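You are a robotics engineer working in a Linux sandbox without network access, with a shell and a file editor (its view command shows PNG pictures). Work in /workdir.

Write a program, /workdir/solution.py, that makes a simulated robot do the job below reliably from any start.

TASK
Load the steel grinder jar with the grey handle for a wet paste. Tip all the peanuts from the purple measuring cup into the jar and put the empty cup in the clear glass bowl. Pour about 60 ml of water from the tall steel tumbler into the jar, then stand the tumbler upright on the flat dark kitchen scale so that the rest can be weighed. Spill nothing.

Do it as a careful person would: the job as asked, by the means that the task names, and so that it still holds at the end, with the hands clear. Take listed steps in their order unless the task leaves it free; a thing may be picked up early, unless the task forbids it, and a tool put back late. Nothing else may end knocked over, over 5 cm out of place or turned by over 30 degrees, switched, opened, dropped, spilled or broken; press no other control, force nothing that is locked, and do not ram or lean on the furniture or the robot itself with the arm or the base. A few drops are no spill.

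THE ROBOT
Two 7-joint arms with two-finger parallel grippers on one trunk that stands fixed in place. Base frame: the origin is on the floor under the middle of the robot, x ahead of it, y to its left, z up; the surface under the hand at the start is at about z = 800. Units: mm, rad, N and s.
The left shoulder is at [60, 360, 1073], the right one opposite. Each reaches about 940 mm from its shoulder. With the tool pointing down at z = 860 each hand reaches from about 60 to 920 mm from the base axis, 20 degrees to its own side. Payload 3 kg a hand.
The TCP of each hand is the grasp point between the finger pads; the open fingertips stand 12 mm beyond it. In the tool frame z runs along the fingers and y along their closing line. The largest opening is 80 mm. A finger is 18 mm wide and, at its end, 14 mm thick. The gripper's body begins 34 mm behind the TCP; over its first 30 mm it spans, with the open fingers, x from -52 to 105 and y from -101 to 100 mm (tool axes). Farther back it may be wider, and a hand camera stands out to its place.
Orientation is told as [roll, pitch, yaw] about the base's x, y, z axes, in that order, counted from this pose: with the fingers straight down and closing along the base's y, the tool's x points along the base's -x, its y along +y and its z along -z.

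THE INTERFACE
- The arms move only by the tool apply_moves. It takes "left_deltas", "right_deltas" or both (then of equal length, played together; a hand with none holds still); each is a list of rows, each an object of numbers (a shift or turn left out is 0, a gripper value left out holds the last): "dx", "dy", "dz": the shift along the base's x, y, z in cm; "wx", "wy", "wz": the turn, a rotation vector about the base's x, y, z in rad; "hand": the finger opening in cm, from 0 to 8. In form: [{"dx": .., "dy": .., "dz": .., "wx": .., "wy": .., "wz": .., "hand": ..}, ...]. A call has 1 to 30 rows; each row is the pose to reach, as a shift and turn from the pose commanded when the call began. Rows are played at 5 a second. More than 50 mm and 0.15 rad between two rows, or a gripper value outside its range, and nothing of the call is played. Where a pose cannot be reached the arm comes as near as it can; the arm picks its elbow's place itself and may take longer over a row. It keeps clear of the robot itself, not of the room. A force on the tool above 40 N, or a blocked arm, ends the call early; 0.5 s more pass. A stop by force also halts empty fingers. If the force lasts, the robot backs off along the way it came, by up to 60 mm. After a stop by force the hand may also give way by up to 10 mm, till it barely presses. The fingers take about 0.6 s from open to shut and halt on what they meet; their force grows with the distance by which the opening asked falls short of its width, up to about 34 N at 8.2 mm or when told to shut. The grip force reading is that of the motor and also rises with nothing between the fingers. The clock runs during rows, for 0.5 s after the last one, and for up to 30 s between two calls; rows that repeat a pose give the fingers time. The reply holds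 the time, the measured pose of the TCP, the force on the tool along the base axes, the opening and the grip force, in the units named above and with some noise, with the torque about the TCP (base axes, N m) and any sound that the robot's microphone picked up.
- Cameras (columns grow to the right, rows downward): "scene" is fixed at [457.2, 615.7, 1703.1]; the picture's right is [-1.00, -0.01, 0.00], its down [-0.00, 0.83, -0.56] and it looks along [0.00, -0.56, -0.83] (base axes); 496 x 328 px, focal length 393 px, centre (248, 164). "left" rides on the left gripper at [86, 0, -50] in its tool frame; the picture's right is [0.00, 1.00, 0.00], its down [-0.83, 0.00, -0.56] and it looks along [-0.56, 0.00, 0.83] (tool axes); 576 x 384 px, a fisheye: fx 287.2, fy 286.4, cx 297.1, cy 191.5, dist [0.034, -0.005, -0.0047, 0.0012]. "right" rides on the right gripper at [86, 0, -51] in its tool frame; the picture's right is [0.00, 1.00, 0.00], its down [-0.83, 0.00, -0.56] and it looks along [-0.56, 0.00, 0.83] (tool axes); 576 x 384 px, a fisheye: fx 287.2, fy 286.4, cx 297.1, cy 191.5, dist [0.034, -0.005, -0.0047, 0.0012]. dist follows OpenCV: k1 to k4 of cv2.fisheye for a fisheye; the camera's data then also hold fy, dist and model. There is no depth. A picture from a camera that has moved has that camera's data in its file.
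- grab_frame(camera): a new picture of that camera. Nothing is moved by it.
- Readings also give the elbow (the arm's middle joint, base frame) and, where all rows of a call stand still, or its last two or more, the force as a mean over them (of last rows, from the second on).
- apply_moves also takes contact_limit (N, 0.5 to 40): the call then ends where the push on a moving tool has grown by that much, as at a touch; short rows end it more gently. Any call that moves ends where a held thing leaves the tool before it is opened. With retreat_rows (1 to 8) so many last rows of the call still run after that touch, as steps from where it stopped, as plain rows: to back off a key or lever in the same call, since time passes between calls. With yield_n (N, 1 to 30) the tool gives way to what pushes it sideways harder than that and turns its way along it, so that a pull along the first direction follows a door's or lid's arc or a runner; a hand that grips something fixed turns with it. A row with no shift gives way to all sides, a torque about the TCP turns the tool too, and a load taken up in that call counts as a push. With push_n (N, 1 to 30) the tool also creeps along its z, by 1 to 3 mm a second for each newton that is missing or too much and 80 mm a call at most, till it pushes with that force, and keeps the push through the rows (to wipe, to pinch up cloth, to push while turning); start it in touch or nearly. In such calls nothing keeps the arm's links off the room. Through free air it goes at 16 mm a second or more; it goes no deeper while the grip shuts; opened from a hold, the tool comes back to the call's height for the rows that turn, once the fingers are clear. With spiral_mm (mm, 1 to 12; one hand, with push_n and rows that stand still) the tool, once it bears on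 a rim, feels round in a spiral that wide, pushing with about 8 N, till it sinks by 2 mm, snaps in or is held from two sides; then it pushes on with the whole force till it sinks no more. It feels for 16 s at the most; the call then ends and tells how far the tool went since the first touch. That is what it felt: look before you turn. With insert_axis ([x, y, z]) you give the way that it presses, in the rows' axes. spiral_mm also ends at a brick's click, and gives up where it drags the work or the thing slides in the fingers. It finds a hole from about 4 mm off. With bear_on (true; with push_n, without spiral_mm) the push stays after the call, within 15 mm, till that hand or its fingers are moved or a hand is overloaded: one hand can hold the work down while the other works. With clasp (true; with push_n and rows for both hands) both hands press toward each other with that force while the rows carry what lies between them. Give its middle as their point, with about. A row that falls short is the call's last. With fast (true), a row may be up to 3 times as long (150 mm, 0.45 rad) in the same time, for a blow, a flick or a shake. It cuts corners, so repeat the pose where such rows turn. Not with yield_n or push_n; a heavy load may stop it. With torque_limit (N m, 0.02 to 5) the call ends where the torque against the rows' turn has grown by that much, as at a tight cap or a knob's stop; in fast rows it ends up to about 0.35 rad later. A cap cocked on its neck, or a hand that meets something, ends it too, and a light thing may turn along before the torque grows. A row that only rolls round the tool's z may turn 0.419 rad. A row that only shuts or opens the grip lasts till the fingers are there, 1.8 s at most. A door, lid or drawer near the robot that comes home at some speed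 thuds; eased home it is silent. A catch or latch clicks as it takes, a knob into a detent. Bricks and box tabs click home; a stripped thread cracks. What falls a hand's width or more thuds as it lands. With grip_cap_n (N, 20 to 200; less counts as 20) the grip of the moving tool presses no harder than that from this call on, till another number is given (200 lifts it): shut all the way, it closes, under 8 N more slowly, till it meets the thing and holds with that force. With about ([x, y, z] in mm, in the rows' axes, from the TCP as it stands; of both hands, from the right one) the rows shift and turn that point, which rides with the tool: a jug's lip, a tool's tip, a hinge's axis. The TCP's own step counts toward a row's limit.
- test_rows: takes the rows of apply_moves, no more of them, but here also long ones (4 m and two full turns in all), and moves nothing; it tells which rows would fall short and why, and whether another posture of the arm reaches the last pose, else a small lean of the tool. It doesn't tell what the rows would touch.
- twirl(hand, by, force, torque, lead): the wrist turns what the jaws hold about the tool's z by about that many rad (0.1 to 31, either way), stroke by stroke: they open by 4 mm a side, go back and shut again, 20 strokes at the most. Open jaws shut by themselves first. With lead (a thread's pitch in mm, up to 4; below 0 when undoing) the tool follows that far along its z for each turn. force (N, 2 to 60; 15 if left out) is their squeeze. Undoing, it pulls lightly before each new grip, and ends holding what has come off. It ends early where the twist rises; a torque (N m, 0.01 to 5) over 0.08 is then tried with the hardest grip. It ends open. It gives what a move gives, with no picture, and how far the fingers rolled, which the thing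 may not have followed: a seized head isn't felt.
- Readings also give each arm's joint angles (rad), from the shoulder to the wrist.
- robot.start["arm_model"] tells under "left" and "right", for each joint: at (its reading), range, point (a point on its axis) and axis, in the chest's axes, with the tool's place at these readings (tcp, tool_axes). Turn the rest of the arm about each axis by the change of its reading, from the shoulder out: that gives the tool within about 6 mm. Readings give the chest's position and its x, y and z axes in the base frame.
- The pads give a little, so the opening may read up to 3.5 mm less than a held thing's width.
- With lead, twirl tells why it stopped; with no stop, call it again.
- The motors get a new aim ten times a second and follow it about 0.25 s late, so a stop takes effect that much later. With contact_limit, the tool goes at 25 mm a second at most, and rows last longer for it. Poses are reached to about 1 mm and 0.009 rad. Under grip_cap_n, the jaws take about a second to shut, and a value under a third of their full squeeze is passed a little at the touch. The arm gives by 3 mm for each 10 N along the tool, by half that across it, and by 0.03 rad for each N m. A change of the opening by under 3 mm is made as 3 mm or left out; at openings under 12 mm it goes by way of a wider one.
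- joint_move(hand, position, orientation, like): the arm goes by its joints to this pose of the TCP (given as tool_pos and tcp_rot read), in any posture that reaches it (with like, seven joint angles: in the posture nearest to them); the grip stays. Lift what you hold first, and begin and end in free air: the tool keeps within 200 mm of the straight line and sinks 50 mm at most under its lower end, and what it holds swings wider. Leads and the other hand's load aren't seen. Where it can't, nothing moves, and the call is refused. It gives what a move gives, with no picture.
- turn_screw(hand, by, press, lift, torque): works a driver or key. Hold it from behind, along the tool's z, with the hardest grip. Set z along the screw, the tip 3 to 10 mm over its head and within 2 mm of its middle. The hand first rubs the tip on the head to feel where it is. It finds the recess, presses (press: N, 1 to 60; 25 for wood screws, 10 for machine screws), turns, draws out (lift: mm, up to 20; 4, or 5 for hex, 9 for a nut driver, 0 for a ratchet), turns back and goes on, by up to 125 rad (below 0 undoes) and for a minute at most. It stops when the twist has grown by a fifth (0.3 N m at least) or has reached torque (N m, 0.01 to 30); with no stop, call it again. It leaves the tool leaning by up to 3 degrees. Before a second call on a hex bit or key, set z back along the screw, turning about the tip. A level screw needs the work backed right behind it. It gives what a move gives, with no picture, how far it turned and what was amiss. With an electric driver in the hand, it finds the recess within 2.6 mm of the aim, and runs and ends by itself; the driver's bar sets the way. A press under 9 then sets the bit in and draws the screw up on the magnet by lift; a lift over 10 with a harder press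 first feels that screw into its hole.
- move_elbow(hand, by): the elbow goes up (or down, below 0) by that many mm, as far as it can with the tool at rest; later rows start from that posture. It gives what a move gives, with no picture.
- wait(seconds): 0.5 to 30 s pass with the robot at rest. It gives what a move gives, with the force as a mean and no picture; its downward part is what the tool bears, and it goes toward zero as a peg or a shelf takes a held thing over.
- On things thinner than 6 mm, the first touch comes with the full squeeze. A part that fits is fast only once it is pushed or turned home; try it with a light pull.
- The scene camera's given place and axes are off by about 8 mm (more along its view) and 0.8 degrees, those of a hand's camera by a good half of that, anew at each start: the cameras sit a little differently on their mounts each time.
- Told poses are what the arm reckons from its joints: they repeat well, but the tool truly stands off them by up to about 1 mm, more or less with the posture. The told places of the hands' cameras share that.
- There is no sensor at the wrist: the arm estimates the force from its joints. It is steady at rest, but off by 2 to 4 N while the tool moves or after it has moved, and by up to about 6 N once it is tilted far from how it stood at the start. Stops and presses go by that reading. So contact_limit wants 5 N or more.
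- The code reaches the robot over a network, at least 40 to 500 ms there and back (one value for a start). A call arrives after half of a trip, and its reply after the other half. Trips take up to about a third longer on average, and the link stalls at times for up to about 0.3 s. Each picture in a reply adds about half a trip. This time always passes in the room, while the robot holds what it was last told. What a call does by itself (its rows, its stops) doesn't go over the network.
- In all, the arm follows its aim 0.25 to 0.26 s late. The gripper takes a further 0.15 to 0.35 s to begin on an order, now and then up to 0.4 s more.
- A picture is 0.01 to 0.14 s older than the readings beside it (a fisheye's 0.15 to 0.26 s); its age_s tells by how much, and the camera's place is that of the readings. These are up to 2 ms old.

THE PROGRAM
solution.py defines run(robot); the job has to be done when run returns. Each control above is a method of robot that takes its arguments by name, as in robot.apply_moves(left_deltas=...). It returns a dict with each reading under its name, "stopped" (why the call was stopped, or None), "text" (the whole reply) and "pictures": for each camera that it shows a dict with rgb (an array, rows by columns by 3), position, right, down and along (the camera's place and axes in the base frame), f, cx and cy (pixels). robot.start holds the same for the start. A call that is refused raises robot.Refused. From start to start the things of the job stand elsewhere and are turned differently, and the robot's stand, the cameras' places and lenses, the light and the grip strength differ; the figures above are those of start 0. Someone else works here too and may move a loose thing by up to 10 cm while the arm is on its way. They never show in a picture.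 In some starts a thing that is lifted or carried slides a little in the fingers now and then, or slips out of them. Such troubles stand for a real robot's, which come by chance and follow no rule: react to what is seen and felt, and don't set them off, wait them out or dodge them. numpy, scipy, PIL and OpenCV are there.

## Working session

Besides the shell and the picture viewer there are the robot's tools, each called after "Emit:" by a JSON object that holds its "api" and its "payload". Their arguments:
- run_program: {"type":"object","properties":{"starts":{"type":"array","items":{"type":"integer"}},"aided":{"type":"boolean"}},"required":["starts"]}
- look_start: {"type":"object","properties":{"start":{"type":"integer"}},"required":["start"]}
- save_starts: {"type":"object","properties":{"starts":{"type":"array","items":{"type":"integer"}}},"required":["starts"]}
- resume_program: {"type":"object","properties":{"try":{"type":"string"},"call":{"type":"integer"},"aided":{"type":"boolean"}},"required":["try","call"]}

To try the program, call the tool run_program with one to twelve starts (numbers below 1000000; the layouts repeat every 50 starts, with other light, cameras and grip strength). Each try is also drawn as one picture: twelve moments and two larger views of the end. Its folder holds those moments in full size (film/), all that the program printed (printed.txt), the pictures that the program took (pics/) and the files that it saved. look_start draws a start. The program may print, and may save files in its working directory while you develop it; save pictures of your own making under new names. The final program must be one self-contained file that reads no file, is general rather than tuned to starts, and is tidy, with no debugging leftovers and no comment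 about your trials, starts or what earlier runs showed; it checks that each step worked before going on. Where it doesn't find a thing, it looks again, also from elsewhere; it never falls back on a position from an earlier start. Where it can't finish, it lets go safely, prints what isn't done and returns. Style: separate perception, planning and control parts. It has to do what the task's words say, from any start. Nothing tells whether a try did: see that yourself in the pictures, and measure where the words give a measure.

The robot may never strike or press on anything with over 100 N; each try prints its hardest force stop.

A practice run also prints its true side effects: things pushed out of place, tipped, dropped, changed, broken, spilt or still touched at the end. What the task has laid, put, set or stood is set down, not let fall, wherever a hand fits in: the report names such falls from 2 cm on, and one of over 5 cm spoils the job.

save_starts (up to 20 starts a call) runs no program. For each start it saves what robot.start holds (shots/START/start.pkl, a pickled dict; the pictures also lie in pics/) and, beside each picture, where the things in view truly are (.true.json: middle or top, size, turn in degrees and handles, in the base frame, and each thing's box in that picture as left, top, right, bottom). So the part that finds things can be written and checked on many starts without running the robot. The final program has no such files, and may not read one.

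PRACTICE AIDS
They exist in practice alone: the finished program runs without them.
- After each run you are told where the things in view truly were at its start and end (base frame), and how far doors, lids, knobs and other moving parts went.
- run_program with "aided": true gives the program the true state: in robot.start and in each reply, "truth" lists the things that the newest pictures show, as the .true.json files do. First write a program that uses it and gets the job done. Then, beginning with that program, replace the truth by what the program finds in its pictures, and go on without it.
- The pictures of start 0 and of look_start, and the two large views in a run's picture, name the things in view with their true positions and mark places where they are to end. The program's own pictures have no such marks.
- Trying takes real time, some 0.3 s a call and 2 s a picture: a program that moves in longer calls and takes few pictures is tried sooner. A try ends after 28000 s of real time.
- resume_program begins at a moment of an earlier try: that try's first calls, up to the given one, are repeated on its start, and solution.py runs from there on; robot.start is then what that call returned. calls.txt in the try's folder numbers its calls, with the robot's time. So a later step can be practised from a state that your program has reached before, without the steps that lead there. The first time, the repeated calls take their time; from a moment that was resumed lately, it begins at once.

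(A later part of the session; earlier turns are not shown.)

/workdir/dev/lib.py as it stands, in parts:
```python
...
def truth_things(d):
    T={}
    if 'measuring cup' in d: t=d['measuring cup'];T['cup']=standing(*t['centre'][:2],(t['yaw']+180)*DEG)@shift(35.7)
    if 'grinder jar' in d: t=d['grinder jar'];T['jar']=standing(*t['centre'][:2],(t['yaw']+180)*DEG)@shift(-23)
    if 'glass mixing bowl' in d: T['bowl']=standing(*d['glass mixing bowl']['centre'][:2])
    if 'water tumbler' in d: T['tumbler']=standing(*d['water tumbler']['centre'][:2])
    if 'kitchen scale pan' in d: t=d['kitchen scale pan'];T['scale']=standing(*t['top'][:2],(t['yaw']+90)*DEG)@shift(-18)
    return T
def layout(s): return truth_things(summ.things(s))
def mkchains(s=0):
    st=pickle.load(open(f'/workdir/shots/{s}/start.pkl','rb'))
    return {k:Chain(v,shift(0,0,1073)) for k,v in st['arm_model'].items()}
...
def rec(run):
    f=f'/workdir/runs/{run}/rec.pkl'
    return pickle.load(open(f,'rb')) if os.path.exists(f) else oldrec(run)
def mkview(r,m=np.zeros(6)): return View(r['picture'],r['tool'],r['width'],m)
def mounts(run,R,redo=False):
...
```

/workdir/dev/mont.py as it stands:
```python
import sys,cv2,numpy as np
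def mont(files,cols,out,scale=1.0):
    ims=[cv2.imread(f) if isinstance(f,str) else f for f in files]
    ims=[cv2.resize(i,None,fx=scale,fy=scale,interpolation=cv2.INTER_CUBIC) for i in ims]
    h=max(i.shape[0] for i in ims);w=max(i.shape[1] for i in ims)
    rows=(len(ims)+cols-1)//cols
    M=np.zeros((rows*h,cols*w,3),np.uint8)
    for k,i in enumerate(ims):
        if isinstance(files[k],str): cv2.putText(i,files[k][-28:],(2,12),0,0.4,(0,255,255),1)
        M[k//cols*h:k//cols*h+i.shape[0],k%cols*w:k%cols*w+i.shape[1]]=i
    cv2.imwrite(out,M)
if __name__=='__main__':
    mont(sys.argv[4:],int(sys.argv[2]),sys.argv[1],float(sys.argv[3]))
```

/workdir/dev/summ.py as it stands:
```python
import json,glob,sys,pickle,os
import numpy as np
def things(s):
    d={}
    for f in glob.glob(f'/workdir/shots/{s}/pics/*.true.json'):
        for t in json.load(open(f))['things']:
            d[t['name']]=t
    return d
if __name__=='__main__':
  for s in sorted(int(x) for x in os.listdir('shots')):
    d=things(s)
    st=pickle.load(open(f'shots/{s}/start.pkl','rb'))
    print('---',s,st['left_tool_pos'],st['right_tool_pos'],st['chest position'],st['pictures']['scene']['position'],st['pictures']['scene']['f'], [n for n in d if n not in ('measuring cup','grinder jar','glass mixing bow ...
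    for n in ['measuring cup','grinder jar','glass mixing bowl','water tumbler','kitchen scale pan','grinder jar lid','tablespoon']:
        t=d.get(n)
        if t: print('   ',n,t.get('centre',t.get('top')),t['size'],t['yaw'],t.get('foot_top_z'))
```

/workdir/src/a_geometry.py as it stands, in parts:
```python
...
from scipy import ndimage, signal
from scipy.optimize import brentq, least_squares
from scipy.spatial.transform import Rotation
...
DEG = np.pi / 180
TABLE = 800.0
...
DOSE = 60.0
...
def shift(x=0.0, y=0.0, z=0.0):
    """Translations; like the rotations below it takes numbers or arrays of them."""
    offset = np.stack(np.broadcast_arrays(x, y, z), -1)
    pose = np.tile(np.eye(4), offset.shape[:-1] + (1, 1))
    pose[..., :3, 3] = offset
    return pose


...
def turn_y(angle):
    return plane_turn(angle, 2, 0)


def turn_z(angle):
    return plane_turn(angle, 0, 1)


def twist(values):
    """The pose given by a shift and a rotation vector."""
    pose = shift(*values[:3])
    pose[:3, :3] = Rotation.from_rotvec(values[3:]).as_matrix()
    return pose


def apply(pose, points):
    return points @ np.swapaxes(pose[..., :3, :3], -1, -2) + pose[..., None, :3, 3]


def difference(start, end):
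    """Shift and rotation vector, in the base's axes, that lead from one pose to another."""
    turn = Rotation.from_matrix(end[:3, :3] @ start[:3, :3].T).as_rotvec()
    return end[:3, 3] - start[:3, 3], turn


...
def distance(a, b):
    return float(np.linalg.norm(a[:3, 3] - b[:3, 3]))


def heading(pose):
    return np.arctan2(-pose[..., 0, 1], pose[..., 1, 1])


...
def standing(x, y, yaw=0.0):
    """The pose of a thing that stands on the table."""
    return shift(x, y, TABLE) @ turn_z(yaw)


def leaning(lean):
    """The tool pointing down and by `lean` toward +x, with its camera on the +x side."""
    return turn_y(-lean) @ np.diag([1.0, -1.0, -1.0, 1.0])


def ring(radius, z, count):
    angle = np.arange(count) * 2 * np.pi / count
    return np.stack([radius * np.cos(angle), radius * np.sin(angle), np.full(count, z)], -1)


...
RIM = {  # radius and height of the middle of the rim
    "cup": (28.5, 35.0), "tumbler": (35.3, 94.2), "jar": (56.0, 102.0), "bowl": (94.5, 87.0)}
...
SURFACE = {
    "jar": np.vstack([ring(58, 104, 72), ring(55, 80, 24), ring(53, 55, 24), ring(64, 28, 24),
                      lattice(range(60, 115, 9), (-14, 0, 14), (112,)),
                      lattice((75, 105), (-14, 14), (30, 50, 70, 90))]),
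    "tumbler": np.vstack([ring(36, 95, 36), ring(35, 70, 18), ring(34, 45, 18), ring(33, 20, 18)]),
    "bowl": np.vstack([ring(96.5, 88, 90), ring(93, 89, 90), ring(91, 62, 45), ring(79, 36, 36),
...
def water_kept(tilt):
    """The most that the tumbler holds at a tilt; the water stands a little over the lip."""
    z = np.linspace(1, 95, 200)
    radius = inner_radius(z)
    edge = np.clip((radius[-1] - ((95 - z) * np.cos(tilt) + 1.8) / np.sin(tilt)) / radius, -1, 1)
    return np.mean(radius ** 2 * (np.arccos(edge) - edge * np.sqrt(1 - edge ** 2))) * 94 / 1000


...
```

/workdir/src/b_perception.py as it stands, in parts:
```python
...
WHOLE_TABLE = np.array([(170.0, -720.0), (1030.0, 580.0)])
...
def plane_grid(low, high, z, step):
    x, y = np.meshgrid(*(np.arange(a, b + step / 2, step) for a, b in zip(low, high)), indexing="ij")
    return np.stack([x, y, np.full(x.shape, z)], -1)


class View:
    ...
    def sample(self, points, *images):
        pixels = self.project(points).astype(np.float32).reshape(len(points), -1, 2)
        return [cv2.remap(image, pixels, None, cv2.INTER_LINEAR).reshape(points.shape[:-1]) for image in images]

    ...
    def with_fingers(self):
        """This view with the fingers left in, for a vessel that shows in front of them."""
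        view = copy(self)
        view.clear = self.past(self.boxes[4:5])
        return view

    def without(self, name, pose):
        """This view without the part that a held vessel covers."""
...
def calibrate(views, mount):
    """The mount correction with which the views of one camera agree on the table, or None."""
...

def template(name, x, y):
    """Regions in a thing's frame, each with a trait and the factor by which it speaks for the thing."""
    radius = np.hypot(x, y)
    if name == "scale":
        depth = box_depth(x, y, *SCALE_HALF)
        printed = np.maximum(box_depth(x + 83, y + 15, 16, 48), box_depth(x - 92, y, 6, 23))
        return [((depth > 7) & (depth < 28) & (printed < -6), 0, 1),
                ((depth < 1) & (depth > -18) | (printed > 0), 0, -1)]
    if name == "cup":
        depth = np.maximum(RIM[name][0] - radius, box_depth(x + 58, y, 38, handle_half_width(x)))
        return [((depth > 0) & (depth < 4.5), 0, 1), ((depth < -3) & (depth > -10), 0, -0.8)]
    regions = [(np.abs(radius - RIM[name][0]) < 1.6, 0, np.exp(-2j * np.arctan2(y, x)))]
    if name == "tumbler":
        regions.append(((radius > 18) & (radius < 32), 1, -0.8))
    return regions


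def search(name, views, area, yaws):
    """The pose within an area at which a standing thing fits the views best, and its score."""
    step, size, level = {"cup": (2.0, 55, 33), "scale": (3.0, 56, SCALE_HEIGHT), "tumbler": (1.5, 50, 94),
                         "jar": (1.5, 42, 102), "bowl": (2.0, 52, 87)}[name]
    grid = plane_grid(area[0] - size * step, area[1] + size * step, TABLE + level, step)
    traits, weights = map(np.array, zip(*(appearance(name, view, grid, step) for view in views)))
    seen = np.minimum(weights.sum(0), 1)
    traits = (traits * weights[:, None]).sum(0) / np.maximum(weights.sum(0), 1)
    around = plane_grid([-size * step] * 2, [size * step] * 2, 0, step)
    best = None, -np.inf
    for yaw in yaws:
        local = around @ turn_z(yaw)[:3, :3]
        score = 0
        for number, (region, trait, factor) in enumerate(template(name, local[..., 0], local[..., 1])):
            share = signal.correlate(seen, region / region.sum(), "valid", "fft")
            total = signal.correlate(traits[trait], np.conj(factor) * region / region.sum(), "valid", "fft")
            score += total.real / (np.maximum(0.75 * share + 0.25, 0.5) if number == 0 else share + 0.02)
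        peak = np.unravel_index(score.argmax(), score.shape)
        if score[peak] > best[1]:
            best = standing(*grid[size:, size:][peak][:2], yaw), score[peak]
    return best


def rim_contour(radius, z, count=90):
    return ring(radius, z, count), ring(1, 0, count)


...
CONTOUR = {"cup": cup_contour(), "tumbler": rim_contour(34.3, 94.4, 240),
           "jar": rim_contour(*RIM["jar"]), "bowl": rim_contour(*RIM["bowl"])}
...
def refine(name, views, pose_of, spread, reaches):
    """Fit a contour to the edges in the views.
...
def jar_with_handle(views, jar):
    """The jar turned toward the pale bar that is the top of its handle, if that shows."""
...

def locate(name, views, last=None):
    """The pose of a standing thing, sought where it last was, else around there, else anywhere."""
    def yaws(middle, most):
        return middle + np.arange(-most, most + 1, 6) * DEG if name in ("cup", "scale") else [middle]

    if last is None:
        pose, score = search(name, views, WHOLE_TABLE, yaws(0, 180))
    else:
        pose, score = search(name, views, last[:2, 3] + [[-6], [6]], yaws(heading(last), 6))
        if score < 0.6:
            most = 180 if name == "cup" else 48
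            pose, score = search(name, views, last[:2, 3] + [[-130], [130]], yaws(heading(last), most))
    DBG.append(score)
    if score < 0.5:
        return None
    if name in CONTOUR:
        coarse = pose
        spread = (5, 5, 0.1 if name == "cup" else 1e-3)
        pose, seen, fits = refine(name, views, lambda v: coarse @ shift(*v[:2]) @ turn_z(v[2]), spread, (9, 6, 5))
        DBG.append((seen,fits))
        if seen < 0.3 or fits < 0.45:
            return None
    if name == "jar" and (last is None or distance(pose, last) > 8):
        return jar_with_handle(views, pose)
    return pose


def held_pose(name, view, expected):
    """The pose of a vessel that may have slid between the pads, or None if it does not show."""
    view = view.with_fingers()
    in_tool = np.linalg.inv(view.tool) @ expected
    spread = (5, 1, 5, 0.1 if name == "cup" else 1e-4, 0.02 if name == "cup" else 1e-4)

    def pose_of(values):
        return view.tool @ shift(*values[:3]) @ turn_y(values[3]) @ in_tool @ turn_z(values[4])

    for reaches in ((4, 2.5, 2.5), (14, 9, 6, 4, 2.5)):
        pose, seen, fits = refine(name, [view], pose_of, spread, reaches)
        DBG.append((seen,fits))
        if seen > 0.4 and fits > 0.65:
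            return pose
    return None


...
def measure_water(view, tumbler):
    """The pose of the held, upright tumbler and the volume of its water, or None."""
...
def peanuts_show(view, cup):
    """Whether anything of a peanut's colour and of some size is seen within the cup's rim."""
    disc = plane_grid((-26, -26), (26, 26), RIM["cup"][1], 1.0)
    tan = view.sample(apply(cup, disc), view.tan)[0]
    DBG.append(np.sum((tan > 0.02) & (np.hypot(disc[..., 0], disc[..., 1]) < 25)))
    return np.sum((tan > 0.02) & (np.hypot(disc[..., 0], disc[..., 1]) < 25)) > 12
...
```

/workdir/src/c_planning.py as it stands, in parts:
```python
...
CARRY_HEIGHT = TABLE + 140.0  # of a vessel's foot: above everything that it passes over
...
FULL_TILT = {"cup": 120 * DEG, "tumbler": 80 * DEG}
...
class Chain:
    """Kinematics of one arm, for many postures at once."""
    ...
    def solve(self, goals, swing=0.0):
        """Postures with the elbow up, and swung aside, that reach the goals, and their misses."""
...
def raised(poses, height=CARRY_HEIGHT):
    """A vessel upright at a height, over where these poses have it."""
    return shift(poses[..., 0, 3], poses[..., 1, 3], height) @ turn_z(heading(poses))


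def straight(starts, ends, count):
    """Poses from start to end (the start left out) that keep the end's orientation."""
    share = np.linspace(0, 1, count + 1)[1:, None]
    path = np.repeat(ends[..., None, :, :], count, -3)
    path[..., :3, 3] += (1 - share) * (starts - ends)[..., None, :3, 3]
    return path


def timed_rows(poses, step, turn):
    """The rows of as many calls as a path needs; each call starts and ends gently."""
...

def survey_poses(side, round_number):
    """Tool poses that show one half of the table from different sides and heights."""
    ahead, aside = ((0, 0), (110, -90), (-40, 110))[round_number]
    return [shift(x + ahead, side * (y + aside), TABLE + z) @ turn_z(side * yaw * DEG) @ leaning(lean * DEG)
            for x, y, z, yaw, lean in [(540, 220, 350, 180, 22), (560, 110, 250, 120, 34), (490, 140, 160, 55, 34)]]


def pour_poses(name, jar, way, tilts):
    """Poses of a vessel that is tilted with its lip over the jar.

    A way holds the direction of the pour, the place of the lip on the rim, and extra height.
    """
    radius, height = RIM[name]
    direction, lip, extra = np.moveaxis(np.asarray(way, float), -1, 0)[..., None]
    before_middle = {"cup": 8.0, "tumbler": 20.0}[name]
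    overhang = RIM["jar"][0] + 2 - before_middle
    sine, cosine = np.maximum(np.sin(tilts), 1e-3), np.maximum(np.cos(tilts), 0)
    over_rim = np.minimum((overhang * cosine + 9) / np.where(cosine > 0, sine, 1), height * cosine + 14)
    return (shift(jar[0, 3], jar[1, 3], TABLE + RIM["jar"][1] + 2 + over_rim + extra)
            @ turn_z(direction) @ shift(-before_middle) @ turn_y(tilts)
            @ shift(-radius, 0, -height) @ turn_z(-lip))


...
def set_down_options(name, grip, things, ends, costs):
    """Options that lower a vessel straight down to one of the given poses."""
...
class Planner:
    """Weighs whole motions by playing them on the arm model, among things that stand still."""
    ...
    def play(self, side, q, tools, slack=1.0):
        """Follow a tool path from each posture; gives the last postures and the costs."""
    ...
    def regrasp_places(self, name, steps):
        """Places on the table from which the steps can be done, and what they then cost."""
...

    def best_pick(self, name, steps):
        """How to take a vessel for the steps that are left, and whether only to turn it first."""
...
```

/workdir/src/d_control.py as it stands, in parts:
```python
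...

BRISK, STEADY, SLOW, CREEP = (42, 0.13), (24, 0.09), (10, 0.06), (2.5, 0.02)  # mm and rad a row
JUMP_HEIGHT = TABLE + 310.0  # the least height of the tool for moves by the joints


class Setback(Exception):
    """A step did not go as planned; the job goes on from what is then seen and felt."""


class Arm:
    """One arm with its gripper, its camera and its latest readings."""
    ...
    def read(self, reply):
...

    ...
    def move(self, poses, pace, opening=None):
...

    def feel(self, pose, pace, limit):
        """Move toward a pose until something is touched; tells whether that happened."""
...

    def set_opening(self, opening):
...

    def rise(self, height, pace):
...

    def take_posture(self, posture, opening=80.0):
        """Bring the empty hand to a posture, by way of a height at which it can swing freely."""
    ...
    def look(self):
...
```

```bash
cd /workdir && python3 - <<'EOF'
s=open('src/b_perception.py').read()
a=s.index('def locate');b=s.index('def held_pose')
s=s[:a]+'''def standing_fit(name, views, coarse):
    if name not in CONTOUR:
        return coarse
    spread = (5, 5, 0.1 if name == "cup" else 1e-4)
    return refine(name, views, lambda v: coarse @ shift(*v[:2]) @ turn_z(v[2]), spread, (9, 6, 5))[0]


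def yaw_range(name, middle, most):
    return middle + np.arange(-most, most + 1, 6) * DEG if name in ("cup", "scale") else [middle]


def locate(name, views, last=None):
    """The pose of a standing thing, sought around where it last was or else anywhere, or None."""
    area = WHOLE_TABLE if last is None else last[:2, 3] + [[-130], [130]]
    pose, score, _ = search(name, views, area, yaw_range(name, 0, 180))
    DBG.append((name,'locate',score))
    if score < (0.5 if name == "cup" else 0.58):
        return None
    pose = standing_fit(name, views, pose)
    return jar_with_handle(views, pose) if name == "jar" else pose


def confirm(name, view, last):
    """The thing's pose if it shows about where it last was, else None; and whether it is gone."""
    pose, score, seen = search(name, [view], last[:2, 3] + [[-9], [9]], yaw_range(name, heading(last), 6))
    DBG.append((name,'confirm',score,seen))
    if score < 0.45:
        return None, seen > 0.6 and score < 0.35
    return standing_fit(name, [view], pose), False


'''+s[b:]
s=s.replace('''    """The pose within an area at which a standing thing fits the views best, and its score."""''','''    """The pose within an area that fits a standing thing best, its score and its share in view."""''')
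a=s.index("    best = None, -np.inf");b=s.index("def rim_contour")
s=s[:a]+'''    best = None, -np.inf, 0
    for yaw in yaws:
        local = around @ turn_z(yaw)[:3, :3]
        score, shares = 0, []
        for region, trait, factor in template(name, local[..., 0], local[..., 1]):
            share = signal.correlate(seen, region / region.sum(), "valid", "fft")
            total = signal.correlate(traits[trait], np.conj(factor) * region / region.sum(), "valid", "fft")
            score += total.real / (share + 0.02 if shares else np.maximum(0.75 * share + 0.25, 0.5))
            shares.append(share)
        peak = np.unravel_index(score.argmax(), score.shape)
        if score[peak] > best[1]:
            best = standing(*grid[size:, size:][peak][:2], yaw), score[peak], shares[0][peak]
    return best


'''+s[b:]
s=s.replace('''DBG=[]
''','''

def cup_shows_in(view, bowl):
    floor = plane_grid((-70, -70), (70, 70), 35.0, 2.0)
    purple = view.sample(apply(bowl, floor), view.purple)[0]
    return 4 * purple[np.hypot(floor[..., 0], floor[..., 1]) < 70].sum() > 1500
DBG=[]
''')
open('src/b_perception.py','w').write(s)

c=open('src/c_planning.py').read()
a=c.index('def survey_poses');b=c.index('def pour_poses')
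c=c[:a]+'''def survey_poses(side, ahead, aside):
    """Tool poses that show one half of the table from different sides and heights."""
    return [shift(x + ahead, side * (y + aside), TABLE + z) @ turn_z(side * yaw * DEG) @ leaning(lean * DEG)
            for x, y, z, yaw, lean in [(650, 170, 320, 250, 28), (520, 270, 340, 180, 24), (520, 130, 170, 95, 34)]]


'''+c[b:]
c+='''
    def viewpoints(self, side, q, tool):
        """Tool poses above and around this one that the arm can reach with the tool as it is turned."""
        level = shift(*tool[:3, 3]) @ turn_z(heading(tool))
        offsets = [(60, 0, 110), (150, 0, 70), (0, 120, 70), (0, -120, 70), (-100, 0, 70), (0, 0, 60)]
        poses = level @ shift(*np.transpose(offsets)) @ np.linalg.inv(level) @ tool
        return poses[np.isfinite(self.play(side, q, straight(tool, poses, 6), 0.0)[1])]
'''
open('src/c_planning.py','w').write(c)
EOF
cat >> src/d_control.py <<'EOF'


class Job:
    """The steps of the job, with what is known of the things and of the vessel in the hand."""

    def __init__(self, robot):
        chest = shift(*robot.start["chest position"])
        chest[:3, :3] = np.transpose(robot.start["chest axes"])
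        self.chains = {side: Chain(robot.start["arm_model"][side], chest) for side in ("right", "left")}
        self.arms = {side: Arm(robot, side, chain) for side, chain in self.chains.items()}
        self.arm = self.arms["left"]  # the one at work; the other rests aside
        self.calibrated = set()
        self.things = {}
        self.steps = {name: [pour_options, goal_options] for name in ("cup", "tumbler")}
        self.name = "cup"  # the vessel whose turn it is
        self.grip = None
        self.first_volume = None

    @property
    def vessel(self):
        return self.arm.aim @ np.linalg.inv(self.grip.pose)

    def carry(self, poses, pace):
        self.arm.move(list(np.array(poses) @ self.grip.pose), pace)

    def change_to(self, side):
        if self.arm.side != side:
            self.arm.take_posture(self.arm.chain.rest)
            self.arm = self.arms[side]

    # ---- looking

    def survey(self):
        """Look over the table with both empty hands, from other places if something is missing."""
        wanted = [name for name in SURFACE if self.steps.get(name) != []]
        views, found = [], {}
        for offset in ((0, 0), (30, -110), (-70, 110)):
            for side, arm in self.arms.items():
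                self.change_to(side)
                first, *others = survey_poses(arm.chain.side, *offset)
                arm.take_posture(arm.chain.solve(first[None])[0][0])
                own = [arm.look()]
                for pose in others:
                    arm.move([pose], BRISK)
                    own.append(arm.look())
                mount = arm.mount if side in self.calibrated else calibrate(own, arm.mount)
                if mount is not None:
                    arm.mount = mount
                    self.calibrated.add(side)
                    views += own
            if len(self.calibrated) == len(self.arms):
                found.update({name: locate(name, views) for name in wanted if found.get(name) is None})
                if all(pose is not None for pose in found.values()):
                    self.things = found
                    return
        raise Failure("did not find the " + ", ".join(name for name in wanted if found.get(name) is None))

    def beside_vessel(self, view):
        return view.without(self.name, self.vessel) if self.grip else view

    def seek(self, name):
        """Look for a thing from several places around the hand; tells whether it was found."""
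        home, views, pose = self.arm.aim, [], None
        for viewpoint in Planner(self.chains, self.things).viewpoints(self.arm.side, self.arm.joints, home):
            self.arm.move([viewpoint], STEADY)
            views.append(self.beside_vessel(self.arm.look()))
            self.arm.move([home], STEADY)
            pose = locate(name, views, self.things[name])
            if pose is not None:
                self.things[name] = pose
                break
        return pose is not None

    def take_stock(self, target):
        """From carrying height, see whether the things and the held vessel are still as planned."""
        view = self.arm.look()
        before = dict(self.things)
        slid = self.grip and self.check_hold(view)
        view = self.beside_vessel(view)
        for name in before:
            if self.grip and name == self.name:
                continue
            pose, gone = confirm(name, view, before[name])
            if name == target and pose is not None:
                self.things[name] = pose
            elif (gone or name == target) and not self.seek(name) and name == target:
                raise Missing(f"the {name} is not where it was")
        changed = [name for name in before if differ(name, before[name], self.things[name], 14)]
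        if changed or slid:
            raise Setback(f"the {changed[0]} has been moved" if changed else f"the {self.name} has slid")

    def check_hold(self, view):
        """Take note of how the vessel sits in the fingers; tells whether it has slid far."""
        expected = view.tool @ np.linalg.inv(self.grip.pose)
        pose = held_pose(self.name, view, expected) if self.holding() else None
        if pose is None:
            raise Setback(f"the {self.name} does not show in the fingers")
        if differ(self.name, expected, pose, 4):
            self.grip = replace(self.grip, pose=np.linalg.inv(pose) @ view.tool)
        return differ(self.name, expected, pose, 8)

    def holding(self):
        return self.grip is not None and self.arm.width > self.grip.width - 12

    # ---- picking up and setting down

    def pick_up(self):
        name = self.name
        pick, only_to_turn = Planner(self.chains, self.things).best_pick(name, self.steps[name])
        if pick is None:
            raise Failure(f"found no safe way to handle the {name}")
        self.change_to(pick.side)
        arm, grip = self.arm, pick.grip
        arm.take_posture(pick.posture, grip.opening)
        self.take_stock(name)

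        def grasp():
            place = self.things[name]
            return standing(*place[:2, 3], heading(place if name == "cup" else pick.vessel)) @ grip.pose

        def aim_anew():
            pose = confirm(name, arm.look().with_fingers(), self.things[name])[0]
            if pose is None:
                raise Setback(f"the {name} is no longer under the hand")
            self.things[name] = pose

        arm.move([shift(z=58) @ grasp()], STEADY)
        aim_anew()
        arm.move([shift(z=42) @ grasp()], SLOW)
        if arm.feel(grasp(), (5, 0.02), 9):
            raise Setback(f"the hand met something on its way down to the {name}")
        arm.set_opening(0)
        if abs(arm.width - grip.width) > 6:
            arm.set_opening(grip.opening)
            raise Setback(f"the fingers did not close on the {name}")
        self.grip = replace(grip, pours=not only_to_turn)
        self.carry([raised(self.vessel)], LIFT)

    def set_down(self, path):
        """Lower the vessel along a path until it touches, let go, and look at it from above."""
        end = path[-1]
        self.carry([*path[:3], shift(z=45) @ end], STEADY)
        if self.check_hold(self.arm.look()):
            raise Setback(f"the {self.name} has slid")
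        self.carry([shift(z=12) @ end], SLOW)
        for _ in range(3):
            self.arm.feel(shift(z=-5) @ end @ self.grip.pose, CREEP, 5)
            if self.vessel[2, 3] < end[2, 3] + 5:
                break
        self.let_go()
        self.things[self.name] = end
        return self.arm.look()

    def let_go(self):
        opening, self.grip = self.grip.opening, None
        self.arm.set_opening(opening)
        self.arm.rise(self.arm.aim[2, 3] + 100, LIFT)

    def put_back(self, planner):
        """Stand the vessel on the table again, turned so that it can be taken in a better way."""
        own = self.things[self.name] @ turn_z(np.arange(0, 360, 15 if self.name == "tumbler" else 360) * DEG)
        places, costs = planner.regrasp_places(self.name, self.steps[self.name])
        options = set_down_options(self.name, self.grip, self.things, np.concatenate([places, own]),
                                   np.r_[costs, np.full(len(own), 50.0)])
        route = planner.route(self.arm.side, self.arm.joints, self.vessel, self.grip, options, 0.3)
        if route is None:
            raise Failure(f"found no place to stand the {self.name}")
        self.carry(route.transit, STEADY)
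        self.take_stock(None)
        self.set_down(route.path)

    def put_away(self, route):
        goal = GOAL[self.name]
        planned = self.things[goal]
        self.take_stock(goal)
        path = shift(*difference(planned, self.things[goal])[0]) @ route.path
        view = self.set_down(path)
        if self.name == "cup":
            there = cup_shows_in(view, self.things[goal])
        else:
            pose = held_pose(self.name, view, path[-1])
            there = pose is not None and distance(pose, path[-1]) < 20
        if not there:
            raise Failure(f"the {self.name} does not show in its place")
        del self.things[self.name]

    # ---- pouring

    def tilt(self, way, start, end, pace):
        tilts = np.linspace(start, end, 2 + int(abs(end - start) / (4 * DEG)))
        self.carry(pour_poses(self.name, self.things["jar"], way, tilts), pace)

    def check_before_flow(self):
        view = self.arm.look()
        if self.check_hold(view):
            raise Setback(f"the {self.name} has slid")
        if confirm("jar", self.beside_vessel(view), self.things["jar"])[1]:
            raise Setback("the jar is no longer under the lip")

    def pour_peanuts(self, way):
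        safe, full = 45 * DEG, FULL_TILT["cup"]
        self.tilt(way, 0, safe, LIFT)
        self.check_before_flow()
        self.tilt(way, safe, full, (8, 2.8 * DEG))
        for _ in range(3):
            if not peanuts_show(self.arm.look(), self.vessel):
                break
            self.carry(pour_poses("cup", self.things["jar"], way, full - np.tile([14, 0], 3) * DEG), BRISK)
        self.tilt(way, full, 0, STEADY)
        view = self.arm.look()
        self.check_hold(view)
        if peanuts_show(view, self.vessel):
            raise Setback("there are still peanuts in the cup")

    def water_left(self):
        for _ in range(3):
            view = self.arm.look()
            measured = measure_water(view, self.vessel)
            if measured:
                self.grip = replace(self.grip, pose=np.linalg.inv(measured[0]) @ view.tool)
                return measured[1]
            self.arm.rise(self.arm.aim[2, 3] + 12, SLOW)
        raise Setback("the water's level does not show")

    def pour_water(self, way):
        """Tilt to where the tumbler holds just what is to stay in it, measure, and top up."""
        volume = self.water_left()
        if self.first_volume is None:
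            self.first_volume = volume
        rest = max(self.first_volume - DOSE, water_kept(FULL_TILT["tumbler"]) + 1)
        end = tilt_that_keeps(rest)
        for _ in range(4):
            if volume < rest + 6:
                break
            safe = max(tilt_that_keeps(volume) - 7 * DEG, 0)
            self.tilt(way, 0, safe, (12, 4 * DEG))
            self.check_before_flow()
            self.tilt(way, safe, end, (4, 0.8 * DEG))
            self.arm.play([self.arm.aim] * 14)
            self.tilt(way, end, 0, (12, 4 * DEG))
            volume = self.water_left()
            end = min(end + tilt_that_keeps(rest) - tilt_that_keeps(volume), FULL_TILT["tumbler"])
        print(f"Poured {self.first_volume - volume:.0f} ml of water.")
        if self.first_volume - volume < DOSE - 10:
            raise Failure("too little water came out")

    # ---- the whole job

    def advance(self):
        """Do the next thing that the vessel needs."""
        steps = self.steps[self.name]
        if not self.things:
            return self.survey()
        if not self.grip:
            return self.pick_up()
        planner = Planner(self.chains, self.things)
        route = self.grip.pours and planner.route(self.arm.side, self.arm.joints, self.vessel, self.grip,
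                                                  steps[0](self.name, self.grip, self.things), 0.3)
        if not route:
            return self.put_back(planner)
        self.carry(route.transit, STEADY)
        if steps[0] is goal_options:
            self.put_away(route)
            return steps.pop(0)
        self.take_stock("jar")
        (self.pour_peanuts if self.name == "cup" else self.pour_water)(route.way)
        steps.pop(0)
        return self.carry([raised(self.vessel)], STEADY)

    def recover(self, setback):
        """Come back to carrying height, with the vessel upright if it is still held."""
        if self.grip and not self.holding():
            print(f"The {self.name} has slipped out of the fingers.")
            self.grip = None
        if self.grip:
            self.carry(righting(self.name, self.vessel), LIFT)
            if isinstance(setback, Missing):
                self.put_back(Planner(self.chains, self.things))
        self.arm.rise(CARRY_HEIGHT + (0 if self.grip else 40), LIFT)
        if isinstance(setback, Missing):
            self.things = {}

    def work(self):
        setback = None
        for _ in range(40):
            if not self.steps["cup"]:
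                self.name = "tumbler"
            if not self.steps[self.name]:
                return
            try:
                if setback:
                    self.recover(setback)
                setback = None
                self.advance()
            except (Setback, self.arm.robot.Refused) as error:
                print(f"Trying anew: {error}.")
                setback = error
        raise Failure("too many setbacks")

    def finish(self):
        """Stand down whatever is still held, and take the hand clear."""
        if self.holding():
            try:
                self.carry(righting(self.name, self.vessel), LIFT)
                self.put_back(Planner(self.chains, self.things))
            except (Setback, Failure):
                if self.grip:
                    place = standing(*self.things[self.name][:2, 3], heading(self.vessel))
                    self.carry([raised(place)], STEADY)
                    self.arm.feel(shift(z=-10) @ place @ self.grip.pose, (5, 0.02), 6)
                    self.let_go()
        self.arm.take_posture(self.arm.chain.rest)


def run(robot):
    job = Job(robot)
    try:
        job.work()
    except Failure as error:
        print(f"Stopping: {error}.")
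    finally:
        try:
            job.finish()
        except (Setback, robot.Refused) as error:
            print(f"Could not take the hand clear: {error}.")
    undone = [task for name, tasks in TASKS.items() for task in tasks[len(tasks) - len(job.steps[name]):]]
    print("Not done: " + "; ".join(undone) + "." if undone else "The job is done.")
EOF
python3 - <<'EOF'
d=open('/workdir/src/d_control.py').read()
d=d.replace('''BRISK, STEADY, SLOW, CREEP = (42, 0.13), (24, 0.09), (10, 0.06), (2.5, 0.02)  # mm and rad a row
''','''# Paces, in mm and rad a row
BRISK, STEADY, LIFT, SLOW, CREEP = (42, 0.13), (24, 0.1), (15, 0.08), (9, 0.05), (2, 0.02)
''').replace('''

class Setback(Exception):
    """A step did not go as planned; the job goes on from what is then seen and felt."""
''','''GOAL = {"cup": "bowl", "tumbler": "scale"}
TASKS = {"cup": ["tipping the peanuts into the jar", "putting the cup in the bowl"],
         "tumbler": ["pouring the water into the jar", "standing the tumbler on the scale"]}


class Setback(Exception):
    """A step did not go as planned; the job goes on from what is then seen and felt."""


class Missing(Setback):
    """A thing has to be sought on the whole table."""


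class Failure(Exception):
    """The job cannot be finished."""
''')
open('/workdir/src/d_control.py','w').write(d)
c=open('/workdir/src/c_planning.py').read()
c=c.replace('''def pour_poses(''','''def differ(name, a, b, by):
    """Whether two poses of a thing lie more than so many mm apart, in any way that matters."""
    marks = np.array({"cup": [(28, 0, 35), (-50, 0, 31)], "tumbler": [(0, 0, 0), (0, 0, 94)],
                      "jar": [(0, 0, 0), (60, 0, 0)]}.get(name, [(0, 0, 0)]), float)
    return np.linalg.norm(apply(a, marks) - apply(b, marks), axis=1).max() > by


def righting(name, vessel):
    """Poses that turn a vessel upright about the lowest point of its rim, and raise it."""
    turn = Rotation.align_vectors([0, 0, 1], vessel[:3, 2])[0].as_rotvec()
    rim = apply(vessel, ring(*RIM[name], 72))
    lip = rim[rim[:, 2].argmin()]
    path = np.array([shift(*lip) @ twist(np.r_[0, 0, 0, share * turn]) @ shift(*-lip) @ vessel
                     for share in np.linspace(0, 1, 9)])
    lowest = apply(path, np.vstack([ring(*RIM[name], 24), ring(RIM[name][0], 0, 24)]))[..., 2].min(1)
    return [*(shift(z=np.maximum(CARRY_HEIGHT - 20 - lowest, 0)) @ path), raised(path[-1])]


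def tilt_that_keeps(volume):
    tilts = np.arange(88, 4, -1) * DEG
    return np.interp(volume, [water_kept(tilt) for tilt in tilts], tilts)


def pour_poses(''')
open('/workdir/src/c_planning.py','w').write(c)
EOF
sed -i 's/from scipy.optimize import brentq, least_squares/from scipy.optimize import least_squares/' src/a_geometry.py
cat > dev/x_debug.py <<'EOF'


# ---------------------------------------------------------------- practice-only recording
import pickle,sys,time,traceback
np.set_printoptions(precision=2,suppress=True,linewidth=220)
REC=[];TR={};LOG=open('log.txt','w');NOW=[0]
def log(*a): print('%6.1f'%NOW[0],*a,file=LOG,flush=True)
def fmt(x):
    if isinstance(x,np.ndarray) and x.shape==(4,4): return '<%.1f %.1f %.1f yaw %.1f tilt %.1f>'%(*x[:3,3],heading(x)/DEG,np.arccos(np.clip(x[2,2],-1,1))/DEG*(1 if x[2,0]<=0 else -1))
    if isinstance(x,(tuple,list)): return '('+', '.join(map(fmt,x))+')'
    if isinstance(x,(float,np.floating)): return '%.2f'%x
    if isinstance(x,Grip): return 'Grip L%.0f lean%.0f'%(-x.pose[0,3],np.arccos(-x.pose[2,2])/DEG)
    if isinstance(x,Pick): return 'Pick %s %.1f %s %s %s'%(x.side,x.cost,fmt(x.vessel),fmt(x.grip),x.posture)
    if isinstance(x,Route): return 'Route %.1f %s %s'%(x.cost,fmt(x.way if x.way.ndim==2 else x.way/[DEG,DEG,1]),x.posture)
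    return str(x)
def traced(f,n):
    def g(*a,**k):
        top=sys._getframe(1).f_code.co_name not in('rehearsed','best_pick','measure_water')
        if top: DBG.clear()
        r=f(*a,**k)
        if top: log(n,[x for x in a if isinstance(x,str)],fmt(r),fmt(DBG),'rel '+fmt(np.linalg.inv(a[2])@r) if n=='held_pose' and r is not None else '')
        return r
    return g
for n in('locate','confirm','held_pose','measure_water','peanuts_show','cup_shows_in','calibrate'): globals()[n]=traced(globals()[n],n)
for n in('best_pick','route'): setattr(Planner,n,traced(getattr(Planner,n),n))
class Spy:
    def __init__(s,r): s.r=r;s.start=r.start;s.Refused=r.Refused
    def __getattr__(s,n):
        def call(**k):
            rep=getattr(s.r,n)(**k);NOW[0]=rep.get('time_s',NOW[0])
            f=sys._getframe(1);a=f.f_locals.get('self');names=[]
            while f and f.f_code.co_name not in('work','advance','run'): names.append(f.f_code.co_name);f=f.f_back
            if n=='grab_frame':
                TR.update({t['name']:t for t in rep.get('truth',[])})
                REC.append(dict(tag='s' if names[1]=='survey' else names[1],side=a.side,picture=rep['pictures'][a.side],tool=a.pose,width=a.width,truth=dict(TR),mount=a.mount,things=dict(JOB[0].things),grip=JOB[0].grip and JOB[0].grip.pose,name=JOB[0].name))
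                log('PIC',len(REC)-1,names[1:],*[(t['centre'],t['yaw'],t['tilt']) for t in rep.get('truth',[]) if JOB[0].name in t['name'].split()])
            elif n!='wait':
                d=a.side
                log(' ','<'.join(x for x in names if x not in('play','move','carry','<genexpr>')),d[0],rep[d+'_tool_pos'],'w',rep[d+'_width'],'F',rep[d+'_contact_force'],'q',np.array(rep[d+'_joint angles']),rep['stopped'] or '',*[l[:300] for l in rep['text'].split('\n') if 'reach' in l or 'sound' in l or 'heard' in l])
            return rep
        return call
JOB=[];_init=Job.__init__
def init(s,r): _init(s,r);JOB.append(s)
Job.__init__=init
_run=run
def run(robot):
    t0=time.time()
    try: _run(Spy(robot))
    finally:
        pickle.dump(REC,open('rec.pkl','wb'));log('real',time.time()-t0)
EOF
cat > dev/build.sh <<'EOF'
cd /workdir; cat src/[a-d]_*.py dev/x_debug.py > solution.py; python3 -m pyflakes solution.py 2>/dev/null | head; python3 -c "compile(open('/workdir/solution.py').read(),'s','exec')"
EOF
sh dev/build.sh
python3 - <<'EOF'
import sys;sys.path.insert(0,'dev')
from lib import *
C=mkchains();P=Planner(C,layout(0))
c=C['left']
for r in ((0, 0), (30, -110), (-70, 110)):
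    ps=survey_poses(c.side,*r);q=c.solve(ps[0][None])[0]
    rows=np.array(sum(timed_rows(ps,42,.13),[]))
    print(q,P.play('left',q,rows[None]),len(rows))
run='009_start1';R=rec(run);M=mounts(run,R);T=truth_things(R[-1]['truth']);v=mkview(R[6],M['left'])
print(locate('jar',[v],T['jar']),DBG)
R=rec('008_start0');M=mounts('008_start0',R);T=truth_things(R[5]['truth'])
g=shift(-53.7,0,31)@leaning(45*DEG)
for r in R[7:21]:
    v=mkview(r,M['left']);e=v.tool@np.linalg.inv(g);DBG.clear()
    p=held_pose('cup',v,e);d=np.linalg.inv(e)@p
    p2=held_pose('cup',v,e@shift(-40,0,31)@turn_y(.2)@shift(48,0,-31));d2=p2 is not None and np.linalg.inv(e)@p2
    peanuts_show(v,p);w=v.without('cup',p)
    confirm('jar',w,T['jar']);confirm('bowl',w,T['bowl'])
    print(r['tag'],(d@shift(z=35))[:3,3],'%.1f'%(np.arcsin(d[0,2])/DEG),p2 is not None and '%.1f'%(np.arcsin(d2[0,2])/DEG),np.array(DBG[0]),DBG[-3],np.array(DBG[-2][2:]),np.array(DBG[-1][2:]))
EOF
```

```text
[[0.11 0.24 0.07 1.66 0.48 1.36 1.27]] (array([[ 0.3 ,  0.26,  0.34,  2.01, -0.53,  1.36, -0.6 ]]), array([0.24])) 23
[[0.27 0.43 0.07 1.4  0.47 1.35 1.44]] (array([[ 0.45,  0.54,  0.36,  1.59, -0.54,  1.55, -0.53]]), array([0.25])) 23
[[-0.07 -0.01  0.06  1.96  0.46  1.39  1.08]] (array([[ 0.22, -0.08,  0.27,  2.44, -0.51,  1.18, -0.7 ]]), array([0.24])) 23
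[[ -0.67  -0.74   0.   731.68]
 [  0.74  -0.67   0.   111.59]
 [  0.     0.     1.   800.  ]
 [  0.     0.     0.     1.  ]] [('jar', 'locate', np.float64(0.9097218385163911))]
grip [-0.57 -0.85 35.73] 0.3 0.3 [0.89 0.92] 1136 [0. 0.] [0. 0.]
lift [-0.08 -0.79 36.18] -0.0 -0.0 [0.9  0.84] 1102 [0. 0.] [0.56 0.36]
p0 [-0.3  -0.88 35.93] 0.8 0.9 [0.89 0.91] 973 [-0.06  0.58] [0. 0.]
t50 [-0.13 -0.75 35.55] 0.7 0.7 [0.9  0.92] 1155 [-0.05  0.36] [0. 0.]
t65 [-0.18 -0.75 35.38] 0.6 0.7 [0.9  0.92] 1362 [-0.02  0.36] [0. 0.]
t80 [-0.03 -0.78 35.11] 0.4 0.4 [0.9  0.91] 1376 [-0.05  0.39] [0. 0.]
t90 [ 0.05 -0.84 34.9 ] 0.2 0.2 [0.9  0.83] 1087 [-0.07  0.45] [0. 0.]
t100 [ 0.05 -0.79 34.38] 0.3 0.3 [0.9  0.76] 1011 [-0.07  0.32] [0. 0.]
t110 [ 0.05 -0.79 34.42] -0.3 -0.3 [0.9  0.86] 0 [0.03 0.07] [0. 0.]
t120 [-0.01 -0.8  34.23] -0.2 -0.2 [0.9  0.91] 0 [0. 0.] [0. 0.]
over [-0.06 -0.76 36.19] 0.9 2.0 [0.89 0.9 ] 0 [0. 0.] [0.85 0.74]
in [-0.   -0.74 36.19] 1.2 1.8 [0.89 0.89] 0 [0. 0.] [0.47 0.51]
touch [-0.16 -0.74 36.29] 0.8 5.8 [0.89 0.9 ] 0 [0. 0.] [0.35 0.29]
rel [-1.26  0.35 29.19] -23.6 -23.6 [1.   0.92] 0 [0. 0.] [0.35 0.29]
```

```bash
cd /workdir && python3 - <<'EOF'
import sys;sys.path.insert(0,'dev')
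from lib import *
R=rec('008_start0');M=mounts('008_start0',R);T=truth_things(R[5]['truth'])
print(T['jar'][:2,3],[ (r['tag'],r['truth']['grinder jar']['centre']) for r in R[3:12]])
g=shift(-53.7,0,31)@leaning(45*DEG)
for r in R[9:11]:
    v=mkview(r,M['left']);e=v.tool@np.linalg.inv(g);w=v.without('cup',e)
    p,s,sh=search('jar',[w],T['jar'][:2,3]+[[-130],[130]],[0]);print(p[:2,3],s,sh)
    p,s,sh=search('jar',[w],T['jar'][:2,3]+[[-9],[9]],[0]);print(p[:2,3],s,sh)
EOF
```

```text
[699. 181.] [('s', [699.0, 158.0, 856.0]), ('s', [699.0, 158.0, 856.0]), ('pre', [699.0, 158.0, 856.0]), ('at', [699.0, 158.0, 856.0]), ('grip', [699.0, 158.0, 856.0]), ('lift', [699.0, 158.0, 856.0]), ('p0', [699.0, 158.0, 856.0]), ('t50', [699.0, 158.0, 856.0]), ('t65', [699.0, 158.0, 856.0])]
[699.5 181.5] 0.748385756837219 0.5602429821958375
[699. 181.] 0.7430110455805428 0.5594262295081965
[698. 180.] 0.5064330828923216 0.3514504354508197
[699. 181.] 0.5069077414496377 0.34641570213977974
```

```bash
cd /workdir && python3 - <<'EOF'
s=open('src/b_perception.py').read()
s=s.replace('''def template(name, x, y):
    """Regions in a thing's frame, each with a trait and the factor by which it speaks for the thing."""
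''','''def template(name, around, yaw):
    """Regions around a turned thing, each with a trait and the factor by which it speaks for the thing."""
    x, y, _ = np.moveaxis(around @ turn_z(yaw)[:3, :3], -1, 0)
''').replace("np.exp(-2j * np.arctan2(y, x))","np.exp(-2j * (np.arctan2(y, x) + yaw))").replace('''        local = around @ turn_z(yaw)[:3, :3]
        score, shares''','''        score, shares''').replace("template(name, local[..., 0], local[..., 1])","template(name, around, yaw)")
open('src/b_perception.py','w').write(s)
EOF
sh dev/build.sh
```

```text
(no output)
```

Emit:
{"api": "run_program", "payload": {"starts": [1,3,4], "aided": true}}

```text
start 1: the program ran to its end; ended at 216 s after 107 calls; force stops 0; side effects: none; picture: runs/010_start1/film.png
truly, at the start (base frame, mm): measuring cup middle [384.0, 9.0, 817.0], turned -100.0 degrees; grinder jar middle [716.0, 128.0, 856.0], turned -48.0 degrees; glass mixing bowl middle [378.0, -222.0, 844.0], turned 4.0 degrees; water tumbler middle [545.0, 99.0, 848.0], turned 101.0 degrees; kitchen scale pan top [428.0, 350.0, 818.0], turned -90.0 degrees; lid latch middle [667.0, 182.0, 904.0], slid to 0.0 (shut 0.0, open 9.0)
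truly, at the end (base frame, mm): measuring cup middle [365.0, -221.0, 823.0], turned -178.0 degrees; grinder jar middle [716.0, 128.0, 856.0], turned -48.0 degrees; glass mixing bowl middle [378.0, -222.0, 844.0], turned 4.0 degrees; water tumbler middle [430.0, 348.0, 866.0], turned 133.0 degrees; kitchen scale pan top [428.0, 350.0, 818.0], turned -90.0 degrees
truly, parts that move: lid latch slides from 0 (shut) to 9 (open) mm: 0 at the start, 0 to 0 on the way, 0 at the end; jar spindle turns from 0 (shut) to 360 (open) degrees: -0 at the start, -0 to -0 on the way, -0 at the end; pulse button slides from 0 (shut) to 4 (open) mm: -0 at the start, -0 to -0 on the way, -0 at the end; kitchen scale tare button slides from 0 (shut) to 2 (open) mm: -0 at the start, -0 to -0 on the way, -0 at the end; speed dial turns from 0 (shut) to 135 (open) degrees: 0 at the start, 0 to 0 on the way, 0 at the end
Poured 54 ml of water.
The job is done.

start 3: the program ran to its end; ended at 416 s after 207 calls; force stops 0; side effects: none; picture: runs/010_start3/film.png
truly, at the start (base frame, mm): measuring cup middle [576.0, -60.0, 817.0], turned -22.0 degrees; grinder jar middle [789.0, 153.0, 856.0], turned -143.0 degrees; glass mixing bowl middle [430.0, -423.0, 844.0], turned 57.0 degrees; water tumbler middle [427.0, 92.0, 848.0], turned -24.0 degrees; kitchen scale pan top [478.0, 300.0, 818.0], turned -90.0 degrees; kitchen scale middle [460.0, 300.0, 809.0], turned -90.0 degrees; tablespoon middle [721.0, -195.0, 809.0], turned -101.0 degrees; kitchen scale tare button middle [374.0, 245.0, 819.0], slid to -0.0 (shut 0.0, open 2.0); coconut slice middle [729.0, -139.0, 811.0], turned -102.0 degrees; coconut slice middle [724.0, -128.0, 806.0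], turned -101.0 degrees; coconut slice middle [740.0, -140.0, 808.0], turned -101.0 degrees; grinder jar lid middle [695.0, 335.0, 823.0], turned -90.0 degrees
truly, at the end (base frame, mm): measuring cup middle [432.0, -410.0, 823.0], turned 97.0 degrees; grinder jar middle [789.0, 153.0, 856.0], turned -143.0 degrees; glass mixing bowl middle [430.0, -423.0, 844.0], turned 57.0 degrees; water tumbler middle [477.0, 299.0, 866.0], turned 30.0 degrees; kitchen scale pan top [478.0, 300.0, 818.0], turned -90.0 degrees
truly, parts that move: kitchen scale tare button slides from 0 (shut) to 2 (open) mm: -0 at the start, -0 to -0 on the way, -0 at the end; jar spindle turns from 0 (shut) to 360 (open) degrees: -0 at the start, -0 to -0 on the way, 0 at the end; lid latch slides from 0 (shut) to 9 (open) mm: 0 at the start, 0 to 0 on the way, 0 at the end; pulse button slides from 0 (shut) to 4 (open) mm: -0 at the start, -0 to -0 on the way, -0 at the end; speed dial turns from 0 (shut) to 135 (open) degrees: 0 at the start, 0 to 0 on the way, 0 at the end
Trying anew: the cup does not show in the fingers.
Trying anew: the cup does not show in the fingers.
Trying anew: the cup does not show in the fingers.
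Trying anew: the cup does not show in the fingers.
Trying anew: the cup does not show in the fingers.
Trying anew: the cup does not show in the fingers.
Trying anew: the cup does not show in the fingers.
Trying anew: the cup does not show in the fingers.
Trying anew: the cup does not show in the fingers.
Trying anew: the cup does not show in the fingers.
Trying anew: the cup does not show in the fingers.
Trying anew: the cup does not show in the fingers.
Trying anew: the cup does not show in the fingers.
Trying anew: the cup does not show in the fingers.
Trying anew: the cup does not show in the fingers.
Trying anew: the cup does not show in the fingers.
Trying anew: the cup does not show in the fingers.
Trying anew: the cup has slid.
Trying anew: the left arm fell short of its aim.
Trying anew: the left arm fell short of its aim.
Trying anew: the left arm fell short of its aim.
Trying anew: the left arm fell short of its aim.
Trying anew: the left arm fell short of its aim.
Poured 60 ml of water.
The job is done.

start 4: the program ran to its end; ended at 387 s after 185 calls; force stops 0; side effects: none; picture: runs/010_start4/film.png
truly, at the start (base frame, mm): measuring cup middle [408.0, -16.0, 817.0], turned -59.0 degrees; grinder jar middle [710.0, 126.0, 856.0], turned 137.0 degrees; glass mixing bowl middle [399.0, -455.0, 844.0], turned 118.0 degrees; water tumbler middle [580.0, -97.0, 848.0], turned -95.0 degrees; kitchen scale pan top [428.0, 300.0, 818.0], turned -90.0 degrees; tablespoon middle [671.0, -195.0, 809.0], turned -101.0 degrees; kitchen scale middle [410.0, 300.0, 809.0], turned -90.0 degrees; coconut slice middle [679.0, -139.0, 811.0], turned -102.0 degrees; coconut slice middle [690.0, -139.0, 808.0], turned -101.0 degrees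; coconut slice middle [674.0, -128.0, 806.0], turned -101.0 degrees; kitchen scale tare button middle [324.0, 245.0, 819.0], slid to -0.0 (shut 0.0, open 2.0); lid latch middle [763.0, 77.0, 904.0], slid to 0.0 (shut 0.0, open 9.0); jar spindle middle [693.0, 142.0, 831.0], turned to -0.0 degrees (shut 0.0, open 360.0); grinder jar lid middle [645.0, 335.0, 823.0], turned -90.0 degrees
truly, at the end (base frame, mm): measuring cup middle [412.0, -457.0, 823.0], turned 4.0 degrees; grinder jar middle [710.0, 126.0, 856.0], turned 137.0 degrees; glass mixing bowl middle [399.0, -455.0, 844.0], turned 117.0 degrees; water tumbler middle [424.0, 299.0, 866.0], turned -32.0 degrees; kitchen scale pan top [428.0, 300.0, 818.0], turned -90.0 degrees
truly, parts that move: kitchen scale tare button slides from 0 (shut) to 2 (open) mm: -0 at the start, -0 to -0 on the way, -0 at the end; lid latch slides from 0 (shut) to 9 (open) mm: 0 at the start, 0 to 0 on the way, 0 at the end; jar spindle turns from 0 (shut) to 360 (open) degrees: -0 at the start, -0 to -0 on the way, -0 at the end; pulse button slides from 0 (shut) to 4 (open) mm: -0 at the start, -0 to -0 on the way, -0 at the end; speed dial turns from 0 (shut) to 135 (open) degrees: 0 at the start, 0 to 0 on the way, 0 at the end
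Trying anew: the left arm was stopped.
The cup has slipped out of the fingers.
Trying anew: the cup has been moved.
Trying anew: the left arm was stopped.
The cup has slipped out of the fingers.
Trying anew: the cup has been moved.
Trying anew: the cup has slid.
Poured 56 ml of water.
The job is done.
```

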